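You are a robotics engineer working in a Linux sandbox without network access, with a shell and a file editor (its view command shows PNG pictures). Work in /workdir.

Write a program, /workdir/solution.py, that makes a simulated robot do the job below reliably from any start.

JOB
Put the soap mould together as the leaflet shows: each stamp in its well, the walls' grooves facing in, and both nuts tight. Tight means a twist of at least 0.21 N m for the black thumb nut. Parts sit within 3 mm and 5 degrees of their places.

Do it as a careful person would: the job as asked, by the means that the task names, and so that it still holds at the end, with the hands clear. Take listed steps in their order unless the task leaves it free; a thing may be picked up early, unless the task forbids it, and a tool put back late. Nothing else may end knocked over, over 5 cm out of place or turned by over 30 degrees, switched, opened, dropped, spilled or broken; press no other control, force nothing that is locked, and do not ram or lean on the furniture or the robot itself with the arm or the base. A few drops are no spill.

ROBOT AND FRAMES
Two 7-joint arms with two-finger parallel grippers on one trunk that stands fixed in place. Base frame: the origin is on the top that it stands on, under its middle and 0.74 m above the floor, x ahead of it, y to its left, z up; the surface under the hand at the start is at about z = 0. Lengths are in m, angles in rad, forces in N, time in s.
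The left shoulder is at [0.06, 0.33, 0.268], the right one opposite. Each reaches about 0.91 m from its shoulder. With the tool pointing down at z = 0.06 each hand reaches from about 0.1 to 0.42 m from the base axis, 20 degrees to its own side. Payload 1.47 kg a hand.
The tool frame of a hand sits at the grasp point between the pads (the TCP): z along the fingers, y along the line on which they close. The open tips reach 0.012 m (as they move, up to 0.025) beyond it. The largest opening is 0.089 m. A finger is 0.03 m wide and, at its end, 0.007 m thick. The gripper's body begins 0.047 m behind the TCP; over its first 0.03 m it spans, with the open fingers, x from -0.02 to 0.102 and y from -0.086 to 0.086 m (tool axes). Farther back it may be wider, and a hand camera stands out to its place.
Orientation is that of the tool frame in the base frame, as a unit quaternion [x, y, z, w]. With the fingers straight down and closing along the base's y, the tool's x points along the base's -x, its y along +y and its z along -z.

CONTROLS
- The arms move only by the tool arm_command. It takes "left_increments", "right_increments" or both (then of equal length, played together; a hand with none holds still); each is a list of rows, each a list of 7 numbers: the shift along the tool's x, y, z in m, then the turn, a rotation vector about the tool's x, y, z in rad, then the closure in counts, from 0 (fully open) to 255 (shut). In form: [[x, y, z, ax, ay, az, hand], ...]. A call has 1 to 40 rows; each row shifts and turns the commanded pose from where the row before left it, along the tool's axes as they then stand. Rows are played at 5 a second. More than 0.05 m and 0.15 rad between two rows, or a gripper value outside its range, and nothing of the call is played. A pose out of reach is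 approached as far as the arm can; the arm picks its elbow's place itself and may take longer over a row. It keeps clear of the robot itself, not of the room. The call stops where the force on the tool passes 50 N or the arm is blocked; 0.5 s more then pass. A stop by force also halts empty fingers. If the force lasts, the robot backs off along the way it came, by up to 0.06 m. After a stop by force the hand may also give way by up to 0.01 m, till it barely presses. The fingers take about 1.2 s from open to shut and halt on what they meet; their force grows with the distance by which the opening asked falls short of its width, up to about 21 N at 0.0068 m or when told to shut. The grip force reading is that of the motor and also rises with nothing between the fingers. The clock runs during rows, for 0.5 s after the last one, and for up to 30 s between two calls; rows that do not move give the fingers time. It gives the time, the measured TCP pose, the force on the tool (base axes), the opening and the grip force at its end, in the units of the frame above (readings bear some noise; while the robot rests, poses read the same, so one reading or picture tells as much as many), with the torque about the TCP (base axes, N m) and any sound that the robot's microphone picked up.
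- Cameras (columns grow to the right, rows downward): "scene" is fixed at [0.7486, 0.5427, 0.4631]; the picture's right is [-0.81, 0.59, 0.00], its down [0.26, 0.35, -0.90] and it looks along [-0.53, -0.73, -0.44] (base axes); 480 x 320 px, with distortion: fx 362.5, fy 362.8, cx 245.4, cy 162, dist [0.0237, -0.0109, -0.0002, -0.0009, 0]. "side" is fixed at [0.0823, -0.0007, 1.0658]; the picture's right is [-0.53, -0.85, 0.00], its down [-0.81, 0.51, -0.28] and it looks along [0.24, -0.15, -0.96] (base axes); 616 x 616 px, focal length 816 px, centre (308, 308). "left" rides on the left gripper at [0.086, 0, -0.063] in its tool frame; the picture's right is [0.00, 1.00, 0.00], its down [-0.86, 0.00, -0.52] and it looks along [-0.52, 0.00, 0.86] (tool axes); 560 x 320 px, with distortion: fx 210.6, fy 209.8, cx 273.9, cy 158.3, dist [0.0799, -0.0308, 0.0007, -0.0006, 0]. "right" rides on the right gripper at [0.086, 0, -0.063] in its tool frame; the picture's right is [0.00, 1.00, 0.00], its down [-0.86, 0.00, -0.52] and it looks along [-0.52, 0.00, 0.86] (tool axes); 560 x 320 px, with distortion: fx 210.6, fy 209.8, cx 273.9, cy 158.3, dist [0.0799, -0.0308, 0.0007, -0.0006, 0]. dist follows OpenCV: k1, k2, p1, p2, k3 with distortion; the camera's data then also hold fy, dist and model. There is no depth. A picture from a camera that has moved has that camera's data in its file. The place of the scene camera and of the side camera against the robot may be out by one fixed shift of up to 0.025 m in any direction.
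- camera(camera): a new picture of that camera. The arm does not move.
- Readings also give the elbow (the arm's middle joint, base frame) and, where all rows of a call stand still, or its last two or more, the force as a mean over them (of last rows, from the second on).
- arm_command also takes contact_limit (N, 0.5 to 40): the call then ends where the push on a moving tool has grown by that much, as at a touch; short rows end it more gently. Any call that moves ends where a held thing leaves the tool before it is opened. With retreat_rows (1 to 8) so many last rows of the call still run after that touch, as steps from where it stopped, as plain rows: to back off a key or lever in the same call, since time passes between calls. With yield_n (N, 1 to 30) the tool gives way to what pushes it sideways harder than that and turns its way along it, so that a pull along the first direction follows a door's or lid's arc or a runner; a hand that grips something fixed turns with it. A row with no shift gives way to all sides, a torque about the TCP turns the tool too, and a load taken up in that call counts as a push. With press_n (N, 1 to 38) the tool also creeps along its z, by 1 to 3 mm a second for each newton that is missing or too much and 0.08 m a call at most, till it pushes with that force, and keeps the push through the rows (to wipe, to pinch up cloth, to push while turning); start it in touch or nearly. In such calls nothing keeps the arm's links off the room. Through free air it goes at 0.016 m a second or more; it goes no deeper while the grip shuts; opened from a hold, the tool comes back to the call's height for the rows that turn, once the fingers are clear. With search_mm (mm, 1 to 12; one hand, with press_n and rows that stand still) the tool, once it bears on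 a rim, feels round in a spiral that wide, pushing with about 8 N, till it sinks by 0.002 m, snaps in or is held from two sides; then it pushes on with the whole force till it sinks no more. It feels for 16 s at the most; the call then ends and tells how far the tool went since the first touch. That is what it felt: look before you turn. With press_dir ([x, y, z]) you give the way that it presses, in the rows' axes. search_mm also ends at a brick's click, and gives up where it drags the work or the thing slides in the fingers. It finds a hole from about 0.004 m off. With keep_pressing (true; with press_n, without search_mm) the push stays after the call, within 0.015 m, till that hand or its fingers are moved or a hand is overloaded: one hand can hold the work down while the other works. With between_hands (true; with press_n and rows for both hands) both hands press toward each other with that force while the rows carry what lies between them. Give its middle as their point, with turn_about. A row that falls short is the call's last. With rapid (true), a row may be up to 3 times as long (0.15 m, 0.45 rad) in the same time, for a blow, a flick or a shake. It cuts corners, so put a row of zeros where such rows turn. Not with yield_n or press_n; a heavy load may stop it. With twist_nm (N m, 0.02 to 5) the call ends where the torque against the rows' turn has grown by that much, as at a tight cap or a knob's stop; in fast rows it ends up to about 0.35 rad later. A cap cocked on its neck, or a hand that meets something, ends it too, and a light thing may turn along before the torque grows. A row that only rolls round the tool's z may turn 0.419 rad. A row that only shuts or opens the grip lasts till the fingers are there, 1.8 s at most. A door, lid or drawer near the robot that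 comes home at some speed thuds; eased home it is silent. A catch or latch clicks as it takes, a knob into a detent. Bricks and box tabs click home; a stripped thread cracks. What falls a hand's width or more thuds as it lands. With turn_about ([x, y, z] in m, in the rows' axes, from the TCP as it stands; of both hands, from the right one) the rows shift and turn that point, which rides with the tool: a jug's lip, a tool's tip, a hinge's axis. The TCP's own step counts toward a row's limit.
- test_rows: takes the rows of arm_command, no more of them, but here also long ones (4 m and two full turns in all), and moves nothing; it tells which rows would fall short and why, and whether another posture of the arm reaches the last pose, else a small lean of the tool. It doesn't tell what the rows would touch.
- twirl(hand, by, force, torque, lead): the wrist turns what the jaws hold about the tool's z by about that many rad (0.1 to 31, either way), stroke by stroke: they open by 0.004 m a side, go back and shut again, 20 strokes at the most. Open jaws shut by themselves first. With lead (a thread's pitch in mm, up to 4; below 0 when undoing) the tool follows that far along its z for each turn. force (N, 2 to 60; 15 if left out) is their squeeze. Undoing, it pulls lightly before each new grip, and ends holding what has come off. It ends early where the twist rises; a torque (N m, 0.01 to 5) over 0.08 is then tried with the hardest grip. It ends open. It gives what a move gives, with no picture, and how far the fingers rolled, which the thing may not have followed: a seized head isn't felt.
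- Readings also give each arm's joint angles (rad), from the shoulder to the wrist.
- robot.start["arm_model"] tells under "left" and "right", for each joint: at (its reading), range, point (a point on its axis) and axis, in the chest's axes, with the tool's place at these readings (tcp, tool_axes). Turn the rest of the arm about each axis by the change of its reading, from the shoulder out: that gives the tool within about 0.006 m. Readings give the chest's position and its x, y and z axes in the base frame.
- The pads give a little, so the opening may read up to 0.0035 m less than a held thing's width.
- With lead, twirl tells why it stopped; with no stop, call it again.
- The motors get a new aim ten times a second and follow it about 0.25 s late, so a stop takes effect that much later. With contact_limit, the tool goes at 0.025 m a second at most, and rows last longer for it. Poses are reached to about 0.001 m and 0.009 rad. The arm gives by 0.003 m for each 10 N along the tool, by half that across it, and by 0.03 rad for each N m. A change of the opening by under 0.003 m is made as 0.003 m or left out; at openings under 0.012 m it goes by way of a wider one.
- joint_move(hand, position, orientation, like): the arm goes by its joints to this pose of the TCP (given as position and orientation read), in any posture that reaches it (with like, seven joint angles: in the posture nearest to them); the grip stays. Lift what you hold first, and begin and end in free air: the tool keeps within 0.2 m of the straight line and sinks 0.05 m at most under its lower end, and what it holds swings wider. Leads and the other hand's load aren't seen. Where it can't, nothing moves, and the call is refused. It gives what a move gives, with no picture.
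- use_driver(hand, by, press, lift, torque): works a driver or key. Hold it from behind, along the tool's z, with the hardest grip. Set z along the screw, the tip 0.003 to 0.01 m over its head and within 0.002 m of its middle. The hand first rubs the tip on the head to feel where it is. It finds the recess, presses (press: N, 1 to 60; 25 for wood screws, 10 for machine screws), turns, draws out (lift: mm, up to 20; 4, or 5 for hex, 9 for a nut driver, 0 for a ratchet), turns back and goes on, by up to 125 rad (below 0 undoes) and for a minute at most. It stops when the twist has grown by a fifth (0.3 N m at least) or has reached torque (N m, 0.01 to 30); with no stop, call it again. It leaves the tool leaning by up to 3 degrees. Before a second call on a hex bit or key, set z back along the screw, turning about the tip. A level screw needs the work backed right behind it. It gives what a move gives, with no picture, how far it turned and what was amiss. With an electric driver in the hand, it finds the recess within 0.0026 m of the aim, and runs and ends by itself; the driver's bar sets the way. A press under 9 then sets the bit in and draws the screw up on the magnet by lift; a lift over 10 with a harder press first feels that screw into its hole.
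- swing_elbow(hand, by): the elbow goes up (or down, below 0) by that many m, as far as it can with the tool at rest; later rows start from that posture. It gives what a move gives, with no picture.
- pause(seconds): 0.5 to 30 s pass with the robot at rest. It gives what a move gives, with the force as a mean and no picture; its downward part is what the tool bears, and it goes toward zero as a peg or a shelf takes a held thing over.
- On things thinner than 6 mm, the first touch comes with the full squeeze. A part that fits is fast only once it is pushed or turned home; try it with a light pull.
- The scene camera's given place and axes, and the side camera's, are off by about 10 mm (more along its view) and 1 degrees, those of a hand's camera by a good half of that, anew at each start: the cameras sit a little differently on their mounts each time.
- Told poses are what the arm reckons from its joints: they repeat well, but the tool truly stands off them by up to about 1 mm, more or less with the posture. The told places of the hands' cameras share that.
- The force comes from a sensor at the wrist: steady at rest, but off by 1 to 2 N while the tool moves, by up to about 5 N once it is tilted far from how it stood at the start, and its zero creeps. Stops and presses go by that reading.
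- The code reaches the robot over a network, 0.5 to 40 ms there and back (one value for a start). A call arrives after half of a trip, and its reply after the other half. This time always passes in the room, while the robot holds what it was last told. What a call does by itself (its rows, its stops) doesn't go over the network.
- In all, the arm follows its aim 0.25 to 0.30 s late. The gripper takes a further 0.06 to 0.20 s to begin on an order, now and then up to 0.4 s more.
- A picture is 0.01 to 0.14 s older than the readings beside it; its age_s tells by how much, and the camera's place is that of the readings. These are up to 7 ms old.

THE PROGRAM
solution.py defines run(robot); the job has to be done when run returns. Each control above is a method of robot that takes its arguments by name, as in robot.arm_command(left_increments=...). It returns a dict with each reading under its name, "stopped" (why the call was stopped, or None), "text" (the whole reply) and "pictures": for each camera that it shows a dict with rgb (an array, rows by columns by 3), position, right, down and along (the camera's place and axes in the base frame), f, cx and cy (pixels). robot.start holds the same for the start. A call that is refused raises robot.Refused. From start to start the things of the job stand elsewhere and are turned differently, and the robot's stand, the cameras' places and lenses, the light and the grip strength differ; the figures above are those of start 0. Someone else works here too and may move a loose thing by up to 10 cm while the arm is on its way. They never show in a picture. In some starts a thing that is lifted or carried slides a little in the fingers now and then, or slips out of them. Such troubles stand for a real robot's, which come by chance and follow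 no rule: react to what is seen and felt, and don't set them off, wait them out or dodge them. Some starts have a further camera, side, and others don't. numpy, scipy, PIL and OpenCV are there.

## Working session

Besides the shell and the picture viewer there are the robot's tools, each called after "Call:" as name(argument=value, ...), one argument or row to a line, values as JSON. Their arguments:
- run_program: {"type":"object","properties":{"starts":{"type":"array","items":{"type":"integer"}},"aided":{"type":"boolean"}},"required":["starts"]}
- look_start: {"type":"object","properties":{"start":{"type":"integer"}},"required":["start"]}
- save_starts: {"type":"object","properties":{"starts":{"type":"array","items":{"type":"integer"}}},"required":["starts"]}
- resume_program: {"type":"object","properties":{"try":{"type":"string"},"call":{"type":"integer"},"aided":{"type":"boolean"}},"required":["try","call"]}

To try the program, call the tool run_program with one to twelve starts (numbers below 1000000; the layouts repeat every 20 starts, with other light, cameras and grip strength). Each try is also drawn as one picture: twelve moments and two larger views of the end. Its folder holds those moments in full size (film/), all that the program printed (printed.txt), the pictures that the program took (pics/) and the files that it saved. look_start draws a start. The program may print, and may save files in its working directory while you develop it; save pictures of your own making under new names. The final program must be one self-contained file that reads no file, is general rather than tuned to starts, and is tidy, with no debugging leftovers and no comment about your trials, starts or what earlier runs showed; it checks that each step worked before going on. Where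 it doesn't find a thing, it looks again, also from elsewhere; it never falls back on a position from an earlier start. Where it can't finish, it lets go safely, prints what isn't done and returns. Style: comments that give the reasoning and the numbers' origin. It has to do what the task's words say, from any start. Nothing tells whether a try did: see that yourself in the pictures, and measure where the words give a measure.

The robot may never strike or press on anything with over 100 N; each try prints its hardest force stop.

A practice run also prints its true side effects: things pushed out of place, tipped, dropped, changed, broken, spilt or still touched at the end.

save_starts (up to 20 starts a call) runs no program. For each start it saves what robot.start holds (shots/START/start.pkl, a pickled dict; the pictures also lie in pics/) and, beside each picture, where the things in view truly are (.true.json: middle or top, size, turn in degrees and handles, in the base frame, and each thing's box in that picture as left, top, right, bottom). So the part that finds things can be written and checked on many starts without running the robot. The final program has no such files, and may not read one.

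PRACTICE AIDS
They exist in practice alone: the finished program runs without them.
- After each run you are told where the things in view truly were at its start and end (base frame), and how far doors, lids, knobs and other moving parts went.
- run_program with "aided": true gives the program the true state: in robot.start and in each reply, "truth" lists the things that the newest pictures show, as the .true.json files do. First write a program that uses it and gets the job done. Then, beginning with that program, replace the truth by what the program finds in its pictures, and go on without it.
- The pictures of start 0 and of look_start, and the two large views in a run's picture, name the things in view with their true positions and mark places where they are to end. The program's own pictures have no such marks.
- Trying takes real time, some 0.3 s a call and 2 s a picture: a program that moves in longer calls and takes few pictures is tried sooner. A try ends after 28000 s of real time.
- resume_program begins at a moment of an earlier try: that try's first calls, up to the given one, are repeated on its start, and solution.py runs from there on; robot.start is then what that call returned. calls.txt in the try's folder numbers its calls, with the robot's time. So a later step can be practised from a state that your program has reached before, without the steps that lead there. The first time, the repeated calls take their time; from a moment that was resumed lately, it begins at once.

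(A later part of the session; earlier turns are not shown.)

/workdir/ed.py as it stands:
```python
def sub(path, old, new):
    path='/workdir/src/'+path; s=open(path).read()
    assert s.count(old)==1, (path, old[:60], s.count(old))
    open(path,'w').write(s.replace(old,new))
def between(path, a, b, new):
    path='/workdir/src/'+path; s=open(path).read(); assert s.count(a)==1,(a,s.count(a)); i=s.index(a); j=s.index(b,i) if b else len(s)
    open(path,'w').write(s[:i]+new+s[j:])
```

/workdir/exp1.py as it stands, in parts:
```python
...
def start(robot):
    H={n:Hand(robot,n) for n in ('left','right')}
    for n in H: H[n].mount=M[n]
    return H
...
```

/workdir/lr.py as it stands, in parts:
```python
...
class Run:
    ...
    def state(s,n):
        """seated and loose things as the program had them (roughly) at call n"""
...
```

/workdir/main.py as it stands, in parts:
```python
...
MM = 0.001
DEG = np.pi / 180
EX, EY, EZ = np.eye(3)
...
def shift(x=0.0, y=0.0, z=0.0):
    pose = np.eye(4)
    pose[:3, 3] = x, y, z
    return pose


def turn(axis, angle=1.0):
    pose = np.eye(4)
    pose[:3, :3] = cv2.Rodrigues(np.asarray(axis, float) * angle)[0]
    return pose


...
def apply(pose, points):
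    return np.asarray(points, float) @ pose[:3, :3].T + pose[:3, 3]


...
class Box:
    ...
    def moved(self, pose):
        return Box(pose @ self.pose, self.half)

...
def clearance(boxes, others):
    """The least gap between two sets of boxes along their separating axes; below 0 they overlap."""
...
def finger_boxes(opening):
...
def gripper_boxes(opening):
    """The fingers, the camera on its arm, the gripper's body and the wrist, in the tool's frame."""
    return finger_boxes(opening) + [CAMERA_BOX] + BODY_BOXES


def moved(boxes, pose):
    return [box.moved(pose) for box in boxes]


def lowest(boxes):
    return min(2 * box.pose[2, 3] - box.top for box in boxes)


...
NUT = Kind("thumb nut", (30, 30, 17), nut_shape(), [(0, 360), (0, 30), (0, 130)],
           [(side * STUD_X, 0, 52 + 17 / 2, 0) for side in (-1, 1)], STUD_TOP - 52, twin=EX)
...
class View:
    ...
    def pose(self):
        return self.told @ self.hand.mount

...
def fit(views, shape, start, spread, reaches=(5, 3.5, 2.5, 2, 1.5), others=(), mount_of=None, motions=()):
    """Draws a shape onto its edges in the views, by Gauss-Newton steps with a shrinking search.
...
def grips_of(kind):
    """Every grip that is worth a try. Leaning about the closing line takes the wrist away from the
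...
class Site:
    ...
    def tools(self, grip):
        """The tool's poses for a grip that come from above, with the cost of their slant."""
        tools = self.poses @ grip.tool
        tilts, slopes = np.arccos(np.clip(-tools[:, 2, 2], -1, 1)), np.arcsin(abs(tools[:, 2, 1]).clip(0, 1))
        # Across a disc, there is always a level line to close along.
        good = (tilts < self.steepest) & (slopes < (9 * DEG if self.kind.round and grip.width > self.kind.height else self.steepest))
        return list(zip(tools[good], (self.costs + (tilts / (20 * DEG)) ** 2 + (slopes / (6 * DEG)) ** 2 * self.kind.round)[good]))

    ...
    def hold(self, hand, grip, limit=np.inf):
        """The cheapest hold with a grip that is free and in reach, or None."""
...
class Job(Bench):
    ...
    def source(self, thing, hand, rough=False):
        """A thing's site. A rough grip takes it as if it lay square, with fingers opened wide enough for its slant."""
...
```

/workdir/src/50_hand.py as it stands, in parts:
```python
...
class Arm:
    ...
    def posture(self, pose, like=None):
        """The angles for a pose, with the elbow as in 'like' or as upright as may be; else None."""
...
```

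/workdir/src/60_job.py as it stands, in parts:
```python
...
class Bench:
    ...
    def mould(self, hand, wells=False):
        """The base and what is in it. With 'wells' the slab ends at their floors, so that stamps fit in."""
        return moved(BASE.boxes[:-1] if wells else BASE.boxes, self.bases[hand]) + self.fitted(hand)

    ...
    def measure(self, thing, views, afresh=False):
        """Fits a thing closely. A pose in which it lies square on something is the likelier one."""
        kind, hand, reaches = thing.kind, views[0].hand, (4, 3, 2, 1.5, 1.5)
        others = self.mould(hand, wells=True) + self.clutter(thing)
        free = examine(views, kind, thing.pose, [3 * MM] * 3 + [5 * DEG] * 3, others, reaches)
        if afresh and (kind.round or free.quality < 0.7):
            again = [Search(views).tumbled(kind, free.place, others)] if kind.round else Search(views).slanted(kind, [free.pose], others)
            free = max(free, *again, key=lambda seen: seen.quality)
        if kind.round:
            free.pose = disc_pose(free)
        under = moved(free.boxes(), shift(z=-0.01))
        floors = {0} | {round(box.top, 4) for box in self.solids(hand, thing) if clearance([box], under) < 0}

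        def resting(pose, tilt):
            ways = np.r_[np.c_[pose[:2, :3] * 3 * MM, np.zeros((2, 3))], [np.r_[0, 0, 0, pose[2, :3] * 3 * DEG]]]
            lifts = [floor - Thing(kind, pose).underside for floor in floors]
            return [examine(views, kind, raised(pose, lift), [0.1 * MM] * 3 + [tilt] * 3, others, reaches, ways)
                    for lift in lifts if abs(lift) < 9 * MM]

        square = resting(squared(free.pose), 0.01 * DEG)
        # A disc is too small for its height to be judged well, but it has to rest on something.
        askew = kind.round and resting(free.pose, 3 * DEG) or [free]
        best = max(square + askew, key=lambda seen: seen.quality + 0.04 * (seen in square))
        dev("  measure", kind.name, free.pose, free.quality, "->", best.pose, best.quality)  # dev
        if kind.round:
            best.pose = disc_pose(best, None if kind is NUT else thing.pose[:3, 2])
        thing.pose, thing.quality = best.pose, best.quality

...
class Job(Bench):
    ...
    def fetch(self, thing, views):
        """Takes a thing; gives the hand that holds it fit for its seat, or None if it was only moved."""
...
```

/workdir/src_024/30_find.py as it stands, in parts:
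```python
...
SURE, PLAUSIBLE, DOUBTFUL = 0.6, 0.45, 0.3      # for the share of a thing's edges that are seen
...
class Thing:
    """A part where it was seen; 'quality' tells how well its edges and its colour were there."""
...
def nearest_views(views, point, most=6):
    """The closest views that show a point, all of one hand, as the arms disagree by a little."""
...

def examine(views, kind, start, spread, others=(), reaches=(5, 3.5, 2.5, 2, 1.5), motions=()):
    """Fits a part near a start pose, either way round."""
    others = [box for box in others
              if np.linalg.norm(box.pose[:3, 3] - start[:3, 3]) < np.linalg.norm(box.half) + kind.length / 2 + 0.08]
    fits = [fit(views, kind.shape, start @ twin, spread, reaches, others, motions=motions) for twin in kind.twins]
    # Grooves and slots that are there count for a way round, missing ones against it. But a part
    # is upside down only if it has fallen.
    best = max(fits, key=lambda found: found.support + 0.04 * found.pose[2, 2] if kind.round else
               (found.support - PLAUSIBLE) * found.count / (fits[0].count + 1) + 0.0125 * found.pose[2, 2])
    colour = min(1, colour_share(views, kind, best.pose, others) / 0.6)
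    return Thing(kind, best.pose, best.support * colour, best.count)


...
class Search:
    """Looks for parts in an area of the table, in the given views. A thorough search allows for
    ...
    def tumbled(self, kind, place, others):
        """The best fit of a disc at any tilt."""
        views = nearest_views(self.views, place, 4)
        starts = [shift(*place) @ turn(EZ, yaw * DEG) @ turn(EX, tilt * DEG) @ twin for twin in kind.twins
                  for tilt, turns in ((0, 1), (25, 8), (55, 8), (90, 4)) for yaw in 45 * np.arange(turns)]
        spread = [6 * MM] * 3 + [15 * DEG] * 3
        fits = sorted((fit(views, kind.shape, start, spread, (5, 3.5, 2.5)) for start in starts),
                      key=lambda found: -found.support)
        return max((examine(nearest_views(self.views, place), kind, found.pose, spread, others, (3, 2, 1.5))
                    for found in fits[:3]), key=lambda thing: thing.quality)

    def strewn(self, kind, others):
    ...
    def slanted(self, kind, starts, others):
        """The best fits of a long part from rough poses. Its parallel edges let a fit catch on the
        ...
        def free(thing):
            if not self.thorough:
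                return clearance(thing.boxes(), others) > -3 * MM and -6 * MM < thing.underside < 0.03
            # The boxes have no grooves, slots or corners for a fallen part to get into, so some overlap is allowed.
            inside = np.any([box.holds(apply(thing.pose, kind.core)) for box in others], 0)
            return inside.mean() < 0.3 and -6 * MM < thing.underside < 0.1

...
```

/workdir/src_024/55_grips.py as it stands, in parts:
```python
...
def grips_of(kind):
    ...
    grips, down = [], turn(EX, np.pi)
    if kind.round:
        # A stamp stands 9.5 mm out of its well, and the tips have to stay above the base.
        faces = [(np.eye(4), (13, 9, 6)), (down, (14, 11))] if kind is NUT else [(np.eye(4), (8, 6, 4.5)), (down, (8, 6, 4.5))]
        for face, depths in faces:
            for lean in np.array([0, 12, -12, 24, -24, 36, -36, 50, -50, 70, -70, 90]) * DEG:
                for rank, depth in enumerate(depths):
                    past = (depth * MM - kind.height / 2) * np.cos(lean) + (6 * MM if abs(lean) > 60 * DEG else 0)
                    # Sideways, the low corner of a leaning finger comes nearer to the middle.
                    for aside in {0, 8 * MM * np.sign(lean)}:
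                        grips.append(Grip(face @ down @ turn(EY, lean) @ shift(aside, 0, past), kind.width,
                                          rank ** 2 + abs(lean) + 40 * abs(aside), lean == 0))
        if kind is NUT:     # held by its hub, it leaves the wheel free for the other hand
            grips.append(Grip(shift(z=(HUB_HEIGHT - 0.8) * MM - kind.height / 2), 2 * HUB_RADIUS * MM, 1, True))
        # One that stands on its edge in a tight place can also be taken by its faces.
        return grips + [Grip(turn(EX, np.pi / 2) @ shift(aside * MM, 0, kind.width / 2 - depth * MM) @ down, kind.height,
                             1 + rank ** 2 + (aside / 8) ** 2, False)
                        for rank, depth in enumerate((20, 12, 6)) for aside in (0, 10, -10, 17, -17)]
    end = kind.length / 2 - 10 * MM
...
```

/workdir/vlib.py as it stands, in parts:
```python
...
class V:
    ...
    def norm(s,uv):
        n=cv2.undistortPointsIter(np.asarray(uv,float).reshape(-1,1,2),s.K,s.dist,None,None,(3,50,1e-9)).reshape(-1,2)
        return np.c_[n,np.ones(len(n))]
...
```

View /workdir/v/a.png

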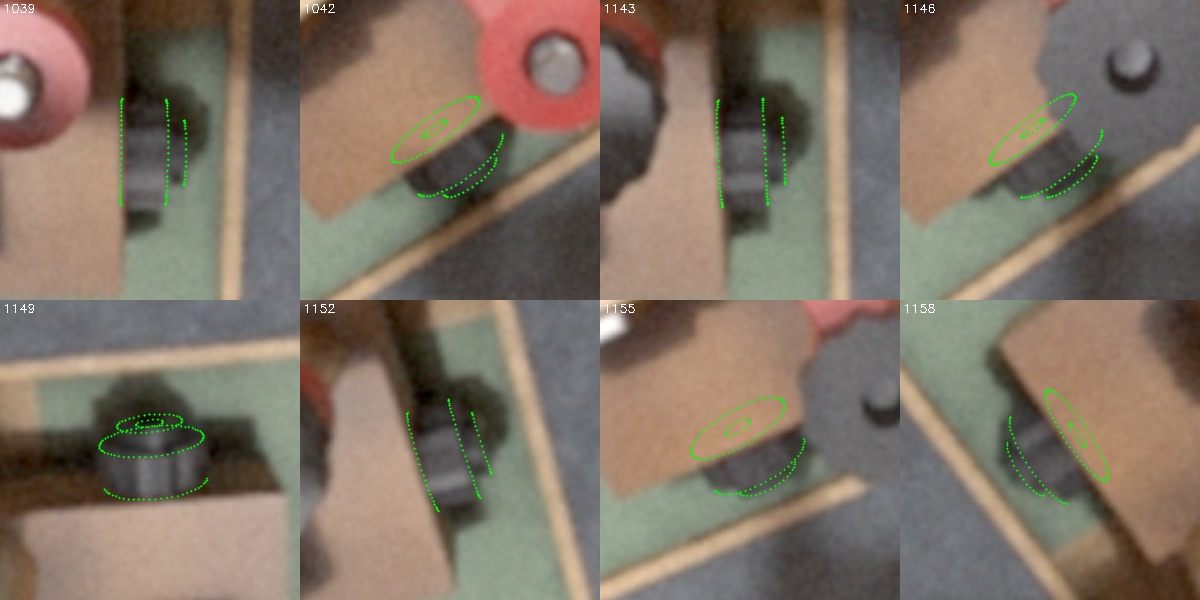

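```bash
cd /workdir; export OMP_NUM_THREADS=1 OPENBLAS_NUM_THREADS=1; cat > e1.py <<'E'
from ed import *
sub('30_find.py','''        """The best fit of a disc at any tilt."""
        views = nearest_views(self.views, place, 4)
        starts = [shift(*place) @ turn(EZ, yaw * DEG) @ turn(EX, tilt * DEG) @ twin for twin in kind.twins
                  for tilt, turns in ((0, 1), (25, 8), (55, 8), (90, 4)) for yaw in 45 * np.arange(turns)]
        spread = [6 * MM] * 3 + [15 * DEG] * 3
        fits = sorted((fit(views, kind.shape, start, spread, (5, 3.5, 2.5)) for start in starts),
                      key=lambda found: -found.support)
        return max((examine(nearest_views(self.views, place), kind, found.pose, spread, others, (3, 2, 1.5))
                    for found in fits[:3]), key=lambda thing: thing.quality)
''','''        """The best fit of a disc at any tilt. Its shadow may have drawn the place aside by some 10 mm."""
        views, spread = nearest_views(self.views, place), [6 * MM] * 3 + [15 * DEG] * 3
        others = close_to(place, kind, others)

        def best(places, tilts):
            starts = [shift(*place) @ turn(EZ, yaw * DEG) @ turn(EX, tilt * DEG) @ twin for twin in kind.twins
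                      for place in places for tilt, turns in tilts for yaw in 45 * np.arange(turns)]
            fits = sorted((fit(views[:4], kind.shape, start, spread, (5, 3.5, 2.5), others) for start in starts),
                          key=lambda found: -found.support)
            return max((examine(views, kind, found.pose, spread, others, (3, 2, 1.5)) for found in fits[:3]),
                       key=lambda thing: thing.quality)

        thing = best([place], ((0, 1), (25, 8), (55, 8), (90, 4)))
        if self.thorough and DOUBTFUL < thing.quality < SURE:
            ring = [place + apply(turn(EZ, yaw * DEG), 9 * MM * EX) for yaw in range(0, 360, 60)]
            thing = max(thing, best(ring, ((0, 1), (90, 4))), key=lambda thing: thing.quality)
        return thing
''')
sub('30_find.py','''def examine(views, kind, start, spread, others=(), reaches=(5, 3.5, 2.5, 2, 1.5), motions=()):
    """Fits a part near a start pose, either way round."""
    others = [box for box in others
              if np.linalg.norm(box.pose[:3, 3] - start[:3, 3]) < np.linalg.norm(box.half) + kind.length / 2 + 0.08]
''','''def close_to(place, kind, boxes):
    """The boxes that might hide some of a part at a place."""
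    return [box for box in boxes
            if np.linalg.norm(box.pose[:3, 3] - place) < np.linalg.norm(box.half) + kind.length / 2 + 0.08]


def examine(views, kind, start, spread, others=(), reaches=(5, 3.5, 2.5, 2, 1.5), motions=()):
    """Fits a part near a start pose, either way round."""
    others = close_to(start[:3, 3], kind, others)
''')
sub('60_job.py','''            again = [Search(views).tumbled(kind, free.place, others)] if kind.round else Search(views).slanted(kind, [free.pose], others)
''','''            search = Search(views, thorough=True)
            again = [search.tumbled(kind, free.place, others)] if kind.round else search.slanted(kind, [free.pose], others)
''')
E
python e1.py; sh build.sh; cat > t45.py <<'E'
from lr import *
R=Run('024_start172',1210); J=R.state(1150); h=R.H['right']; J.loose=[]
others=J.mould(h,wells=True)
f=dev.fmt
for n,k,p in ((1042,2,(.2735,-.2218,.0236)),(1146,2,(.277,-.2285,.012)),(1146,2,(.2705,-.221,.016)),(1158,4,(.2705,-.221,.016))):
    V=R.views(n,k); S=Search(V,thorough=True); t0=time.time()
    t=S.tumbled(NUT,np.array(p),others); print(n,'tumbled',f(t.pose),round(t.quality,2),round(time.time()-t0,1))
V=R.views(1146,2); t=Thing(NUT,shift(.2634,-.2158,.0146)@turn(EX,-90*DEG)); J.loose=[t]; J.measure(t,V,True); print(f(t.pose),t.quality)
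def pick(*a): print('PICK',f(a[1].tool),a[1].opening); raise SystemExit
J.pick=pick
J.fetch(t,V)
E
python t45.py
```

```text
1042 tumbled <264.3 -214.5 18.8|r-82.9 p0.3 y-3.7> 0.62 1.4
1146 tumbled <276.4 -228.2 11.7|r87.2 p-0.0 y-0.4> 0.66 0.6
1146 tumbled <263.2 -209.4 16.9|r98.8 p0.4 y-2.5> 0.75 1.4
1158 tumbled <261.4 -220.8 16.1|r-102.4 p-0.5 y-3.8> 0.49 2.7
<263.6 -216.2 14.5|r90.0 p-0.0 y179.3> 0.7052695792989021Traceback (most recent call last):
  File "/workdir/t45.py", line 11, in <module>
    J.fetch(t,V)
    ~~~~~~~^^^^^
  File "/workdir/main.py", line 2078, in fetch
    raise Mishap(f"there is no way to take the {kind.name} where it lies")
main.Mishap: there is no way to take the thumb nut where it lies
```

```bash
cd /workdir; export OMP_NUM_THREADS=1 OPENBLAS_NUM_THREADS=1; cat > e1.py <<'E'
from ed import *
sub('55_grips.py','''                    # Sideways, the low corner of a leaning finger comes nearer to the middle.
                    for aside in {0, 8 * MM * np.sign(lean)}:
''','''                    # Sideways, the low corner of a leaning finger comes nearer to the middle. A disc on its
                    # edge may stand against something, which the fingers have to stay in front of.
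                    for aside in {0, 8 * MM * np.sign(lean), *[-12 * MM, 12 * MM] * bool(abs(lean) > 60 * DEG and not rank)}:
''')
E
python e1.py; sh build.sh; sed -i 's/^for n,k,p in (.*/for n,k,p in ():/' t45.py; time python t45.py
```

```text
<263.6 -216.2 14.5|r90.0 p-0.0 y179.3> 0.7052695792989021Traceback (most recent call last):
  File "/workdir/t45.py", line 11, in <module>
    J.fetch(t,V)
    ~~~~~~~^^^^^
  File "/workdir/main.py", line 2079, in fetch
    raise Mishap(f"there is no way to take the {kind.name} where it lies")
main.Mishap: there is no way to take the thumb nut where it lies

real	0m6.237s
user	0m6.074s
sys	0m0.160s
```

```bash
cd /workdir; export OMP_NUM_THREADS=1 OPENBLAS_NUM_THREADS=1; cat > t46.py <<'E'
from lr import *
R=Run('024_start172',1210); J=R.state(1150); h=R.H['right']
f=dev.fmt
t=Thing(NUT,shift(.2636,-.2162,.0145)@turn(EX,90*DEG)); J.loose=[t]
S=J.source(t,h); res=[]
for g in grips_of(NUT):
    for tool,c in S.tools(g):
        low=lowest(moved(finger_boxes(g.width),tool))
        if low<S.floor: continue
        room=max(clearance(moved(gripper_boxes(max(g.width+2*gap,.0135)),tool),S.obstacles) for gap in S.gaps)
        if room>0.0005: res.append((room,f(g.tool),f(tool),[hh.posture(tool) is not None for hh in J.hands],[S.hold(hh,g) is not None for hh in J.hands]))
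for r in sorted(res,key=lambda r:-r[0])[:30]: print(r)
E
python t46.py
```

```text
(no output)
```

```bash
cd /workdir; export OMP_NUM_THREADS=1 OPENBLAS_NUM_THREADS=1; cat >> t46.py <<'E'
print(f(J.bases[h]))
res=[]
for g in grips_of(NUT):
    for tool,c in S.tools(g):
        if g.width<0.02: continue
        B=moved(gripper_boxes(g.width+.004),tool)
        w=min((clearance([b],[o]),i,f(o.pose),f(o.half*1000)) for i,b in enumerate(B) for o in S.obstacles)
        res.append((w,f(g.tool),f(tool),lowest(moved(finger_boxes(g.width),tool))))
for r in sorted(res,key=lambda r:-r[0][0])[:8]: print(r)
E
python t46.py
```

```text
<304.5 -59.8 33.0|r0.0 p0.0 y-90.1>
((np.float64(-0.0011216058492974773), 0, '<299.7 -331.8 3.8|r0.2 p-0.0 y-0.1>', '[149.00 94.00 4.00]'), '<14.4 0.0 13.8|r180.0 p70.0 y-0.0>', '<263.6 -230.0 28.9|r-180.0 p-20.0 y90.0>', np.float64(0.000663674004709694))
((np.float64(-0.001121605849297505), 5, '<299.7 -331.8 3.8|r0.2 p-0.0 y-0.1>', '[149.00 94.00 4.00]'), '<-14.4 0.0 13.8|r180.0 p-70.0 y0.0>', '<263.6 -230.0 28.9|r180.0 p20.0 y-90.0>', np.float64(0.000663674004709694))
((np.float64(-0.001121605849910709), 0, '<299.7 -331.8 3.8|r0.2 p-0.0 y-0.1>', '[149.00 94.00 4.00]'), '<15.4 0.0 14.1|r180.0 p70.0 y-0.0>', '<263.6 -230.3 29.9|r-180.0 p-20.0 y90.0>', np.float64(0.0016278554192395087))
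((np.float64(-0.0011216058499107368), 5, '<299.7 -331.8 3.8|r0.2 p-0.0 y-0.1>', '[149.00 94.00 4.00]'), '<-15.4 0.0 14.1|r180.0 p-70.0 y0.0>', '<263.6 -230.3 29.9|r180.0 p20.0 y-90.0>', np.float64(0.0016278554192395052))
((np.float64(-0.0011564073596967706), 5, '<304.5 -59.8 14.0|r0.0 p-0.0 y-90.1>', '[148.00 76.00 14.00]'), '<13.1 0.0 13.3|r180.0 p70.0 y-0.0>', '<263.6 -229.5 27.6|r-180.0 p-20.0 y90.0>', np.float64(-0.0006219012146633854))
((np.float64(-0.0011564073596967983), 0, '<304.5 -59.8 14.0|r0.0 p-0.0 y-90.1>', '[148.00 76.00 14.00]'), '<-13.1 0.0 13.3|r180.0 p-70.0 y0.0>', '<263.6 -229.5 27.6|r180.0 p20.0 y-90.0>', np.float64(-0.0006219012146633854))
((np.float64(-0.002335292621215096), 5, '<304.5 -59.8 14.0|r0.0 p-0.0 y-90.1>', '[148.00 76.00 14.00]'), '<19.9 0.0 16.7|r180.0 p50.0 y-0.0>', '<263.6 -232.9 34.4|r-180.0 p-40.0 y90.0>', np.float64(0.005767801741123901))
((np.float64(-0.0029378226518854966), 0, '<299.7 -331.8 3.8|r0.2 p-0.0 y-0.1>', '[149.00 94.00 4.00]'), '<11.3 0.0 20.0|r180.0 p50.0 y-0.0>', '<263.6 -236.2 25.8|r-180.0 p-40.0 y90.0>', np.float64(-0.002821326271911142))
```

```bash
cd /workdir; export OMP_NUM_THREADS=1 OPENBLAS_NUM_THREADS=1; sed -n 1,60p src/20_view.py; echo ...; sed -n 150,215p src/20_view.py; awk 'length>120{print FILENAME":"FNR": "length}' src/*.py | wc -l; python -m pyflakes final.py 2>&1 | head
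```

```text
# --------------------------------------------------------------------------------------
# Pictures and edge fits
# --------------------------------------------------------------------------------------

class View:
    """A picture of a hand camera. Its pose follows that hand's calibration."""

    def __init__(self, picture, hand):
        self.hand, self.opening = hand, hand.opening
        axes = np.array([picture["right"], picture["down"], picture["along"]], float).T
        # The place comes from the tool's reading, since moves are reckoned in that; the picture's
        # axes have more digits than the tool's quaternion.
        self.tool = shift(*hand.pose[:3, 3])
        self.tool[:3, :3] = Rotation.from_matrix(axes @ CAMERA_IN_TOOL[:3, :3].T).as_matrix()
        self.told = self.tool @ CAMERA_IN_TOOL
        self.focal = np.float32([picture["f"], picture.get("fy", picture["f"])])
        self.centre = np.float32([picture["cx"], picture["cy"]])
        self.dist = np.float32(picture.get("dist", np.zeros(5)))
        self.rgb = cv2.GaussianBlur(np.asarray(picture["rgb"], np.float32), (0, 0), 0.6)
        self.mask_fingers()

    @property
    def pose(self):
        return self.told @ self.hand.mount

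    def pixels(self, local):
        """Pixels of points given in the camera's frame."""
        depth = np.maximum(local[..., 2], 1e-3)
        x, y = local[..., 0] / depth, local[..., 1] / depth
        k1, k2, p1, p2, k3 = self.dist
        r2 = np.minimum(x * x + y * y, 2.6)     # past the corners the polynomial folds back
        gain = 1 + r2 * (k1 + r2 * (k2 + r2 * k3))
        bent = [x * gain + 2 * p1 * x * y + p2 * (r2 + 2 * x * x),
                y * gain + p1 * (r2 + 2 * y * y) + 2 * p2 * x * y]
        return np.stack(bent, -1) * self.focal + self.centre

    def project(self, points):
        return self.pixels(apply(inv(self.pose), points))

    def shows(self, pixels, border=3):
        """Which pixels lie in the picture and beside the fingers."""
        inner = np.clip(pixels, border, np.array(self.rgb.shape[1::-1]) - 1 - border)
        columns, rows = np.moveaxis(np.int32(inner.round()), -1, 0)
        return (inner == pixels).all(-1) & (self.fingers[rows, columns] == 0)

    def sample(self, pixels):
        pixels = pixels.astype(np.float32)
        return cv2.remap(self.rgb, pixels[..., 0], pixels[..., 1], cv2.INTER_LINEAR, borderMode=cv2.BORDER_REPLICATE)

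    def mask_fingers(self):
        self.fingers = np.zeros(self.rgb.shape[:2], np.uint8)
        to_camera = inv(CAMERA_IN_TOOL @ self.hand.mount)
        for box in finger_boxes(self.opening):
            corners = self.pixels(apply(to_camera, box.grown(0.7 * MM).corners()))
            cv2.fillConvexPoly(self.fingers, cv2.convexHull(np.int32(corners.round())), 1)

    def from_above(self, grid):
        """The picture as it falls on a grid of points, and where it shows them."""
        to_camera = np.float32(inv(self.pose))
...
        pose = pose @ step(change[:6])
        if mount_of:
            mount_of.mount = mount_of.mount @ step(change[6:])
        support = (weights * trust * np.exp(-(left / 0.9) ** 2)).sum() / count
    return Fit(pose, support, count)


def edge_field(image, faint):
    """Edge directions as doubled angles, so that clutter and edges off the plane cancel in a mean.
    An edge with the slope 'faint' counts half."""
    image = np.sqrt(image + 10)
    gx, gy = cv2.Sobel(image, -1, 0, 1) / 8, cv2.Sobel(image, -1, 1, 0) / 8
    xx, yy, xy = (np.einsum("ijk,ijk->ij", a, b) for a, b in ((gx, gx), (gy, gy), (gx, gy)))
    return (xx - yy + 2j * xy) / (xx + yy + faint ** 2)


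class Plan:
    """Several views laid over the x-y plane of a frame, as a map with x down its rows."""

    def __init__(self, views, frame, area, pitch, faint=0.2):
        self.views, self.frame, self.pitch = views, frame @ shift(*np.min(area, 1)), pitch
        self.steps = [np.arange(0, high - low, pitch) for low, high in area]
        self.edges = self.mean(lambda image: edge_field(image, faint))

    @property
    def grid(self):
        x, y = np.meshgrid(*self.steps, indexing="ij")
        return np.float32(apply(self.frame, np.stack([x, y, 0 * x], -1)))

    def cells(self, points):
        return np.int32(np.round(apply(inv(self.frame), points)[:, :2] / self.pitch))

    def mean(self, measure):
        """The mean of a measure over the views that show a place; what only one shows counts for less."""
        grid, total, self.count = self.grid, 0, np.float32(0)
        for view in self.views:
            image, seen = view.from_above(grid)
            total, self.count = total + measure(image) * seen, self.count + seen
        return total / (self.count + np.float32(0.3))

    def match(self, outline, yaws):
        """For each place, how well the outline (points, tangents, weights) fits, and at which yaw."""
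        points, tangents, weights = outline
        margin = int(np.hypot(*points[:, :2].T).max() / self.pitch) + 2
        size = [fft.next_fast_len(count + margin) for count in self.edges.shape]
        spectrum = fft.fft2(np.complex64(self.edges), size)
        best, best_yaw = np.full(self.edges.shape, -1.0), np.zeros(self.edges.shape)
        for yaw in yaws:
            cells = np.int32(np.round(apply(turn(EZ, yaw), points)[:, :2] / self.pitch))
            template = np.zeros(size, np.complex64)
            np.add.at(template, tuple(cells.T), -weights * np.exp(2j * (np.arctan2(*tangents.T[1::-1]) + yaw)))
            score = fft.ifft2(spectrum * fft.fft2(template).conj()).real[:best.shape[0], :best.shape[1]]
            score = score / weights[weights > 0].sum()
            best_yaw[score > best] = yaw
            best = np.maximum(best, score)
        return best, best_yaw

    def peaks(self, score, yaws, least, most, apart=8 * MM):
        """The scores and poses of the best places."""
        size = 2 * int(apart / self.pitch) + 1
        cells = np.argwhere((score >= cv2.dilate(score, np.ones((size, size), np.uint8))) & (score > least))
        return [(score[row, column], self.frame @ shift(row * self.pitch, column * self.pitch) @ turn(EZ, yaws[row, column]))
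                for row, column in cells[np.argsort(-score[tuple(cells.T)])][:most]]
35
python3.13: No module named pyflakes
```

```bash
cd /workdir; for f in src/*.py; do awk -v f=$f 'length>120 && !/# dev$/{print f":"FNR": "$0}' $f; done
```

```text
src/15_shapes.py:56:     extent = sum((abs(axes @ own.swapaxes(1, 2)) * halves[index, None]).sum(2) for own, index in ((a, first), (b, second)))
src/15_shapes.py:129:     shape.boxes = shape.screens + [Box.between([-148, 148], [-76, 76], [-BASE_TOP / MM, top]) for top in (-WELL_DEPTH, 0)]
src/15_shapes.py:163: RACK = board_shape(260, 250, [(x + a * half, b * y) for x, half, y in RACK_ROWS for a in (-1, 1) for b in (-1, 1)], (6, 12), 12)
src/15_shapes.py:179:                   Box.between([-8, 8], [side * half, side * (half + 14)], [tip - 45, tip - 7.5]),     # a rib on its back
src/20_view.py:211:         return [(score[row, column], self.frame @ shift(row * self.pitch, column * self.pitch) @ turn(EZ, yaws[row, column]))
src/30_find.py:251:         stack = np.array([plan.edges * np.minimum(1, 2 * cv2.dilate(plan.mean(kind.coloured), None)) for plan in plans], np.complex64)
src/30_find.py:280:                 ends = np.array([top + t * across + end * kind.length * axis for t in (0.25, 0.5, 0.75) for end in (-0.5, 0.5)])
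src/30_find.py:299:             return sorted((examine(nearest_views(self.views, start[:3, 3], 4), kind, start, spread, others, (5, 3.5, 2.5, 1.5))
src/30_find.py:337:             found += filter(free, (self.tumbled(kind, place, others) for place in places[:count + 2 + 6 * self.thorough]))
src/50_hand.py:58:         motions = np.array([np.r_[slack * MM, 0, 0, 0], np.r_[down * MM, 0, 0, 0], np.r_[np.cross(pads, axis), axis] * DEG])
src/55_grips.py:21:         faces = [(np.eye(4), (13, 9, 6)), (down, (14, 11))] if kind is NUT else [(np.eye(4), (8, 6, 4.5)), (down, (8, 6, 4.5))]
src/55_grips.py:28:                     for aside in {0, 8 * MM * np.sign(lean), *[-12 * MM, 12 * MM] * bool(abs(lean) > 60 * DEG and not rank)}:
src/55_grips.py:34:         return grips + [Grip(turn(EX, np.pi / 2) @ shift(aside * MM, 0, kind.width / 2 - depth * MM) @ down, kind.height,
src/55_grips.py:38:     offsets = [x for x in np.array([0, 14, 27, 40, 55]) * MM if x < end - 5 * MM] + [end, end + 12 * MM] * (kind is not BAR)
src/55_grips.py:42:         for rank, depth in enumerate(sorted({min(depth * MM, height - 1.2 * MM) for depth in (18, 13, 7)}, reverse=True)):
src/55_grips.py:85:         good = (tilts < self.steepest) & (slopes < (9 * DEG if self.kind.round and grip.width > self.kind.height else self.steepest))
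src/55_grips.py:86:         return list(zip(tools[good], (self.costs + (tilts / (20 * DEG)) ** 2 + (slopes / (6 * DEG)) ** 2 * self.kind.round)[good]))
src/55_grips.py:105:                 if room > min(1.2 * MM, gap / 2) and all(clearance(moved(finger_boxes(width), tool), self.obstacles) > -MM
src/55_grips.py:112:             above = raised(hold.tool, SAFE + self.kind.height - lowest(moved(finger_boxes(grip.width), hold.tool)) - 0.018)
src/55_grips.py:151:         if all(hand.posture(pose @ tool @ shift(z=back)) is not None for hand, tool in (first, second) for back in (0, -0.07)):
src/55_grips.py:162:         for take in best_holds(giver, [grip for grip in grips if grip.straight or kind.round], source, 60) if leaves else ():
src/55_grips.py:167:                     room = clearance(giving, moved(gripper_boxes(leave.grip.width + 0.02) + finger_boxes(leave.grip.width), tool))
src/60_job.py:74:                              @ looking(point, yaw + swing * DEG, lean + tip * DEG, distance + farther * MM) @ shift(y=aside))
src/60_job.py:159:         # The base's bevel gives a second edge close by, so short searches from several starts are safer than a long one.
src/60_job.py:160:         fits = [fit(views, BASE, known @ shift(x * MM, y * MM), [2 * MM, 2 * MM, 0.1 * MM, 0.02 * DEG, 0.02 * DEG, 0.5 * DEG],
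src/60_job.py:223:             again = [search.tumbled(kind, free.place, others)] if kind.round else search.slanted(kind, [free.pose], others)
src/60_job.py:264:                 thing = min(things, key=lambda thing: (clearance(thing.boxes(), mould) > 2 * MM, thing.failures, thing.place[0]))
src/60_job.py:266:                 views = self.inspect(hand, point) + nearest_views([view for view in earlier if view.hand is hand], point)
src/60_job.py:310:                 pose = shift(*(thing.pose - square.pose)[:3, :3] @ square.pose[2, :3] * 0.3 * thing.kind.size[1:].max()) @ square.pose
src/60_job.py:341:         attitudes = [(turn(EZ, yaw * DEG) @ turn(EX, tilt * DEG), cost) for tilt, cost in tilts.items() for yaw in range(0, 360, 45)]
src/60_job.py:569:             postures = [hand.posture(tool) for tool in tools if room > 0.005 and not is_barred(self.barred, hand, tools[0])]
```

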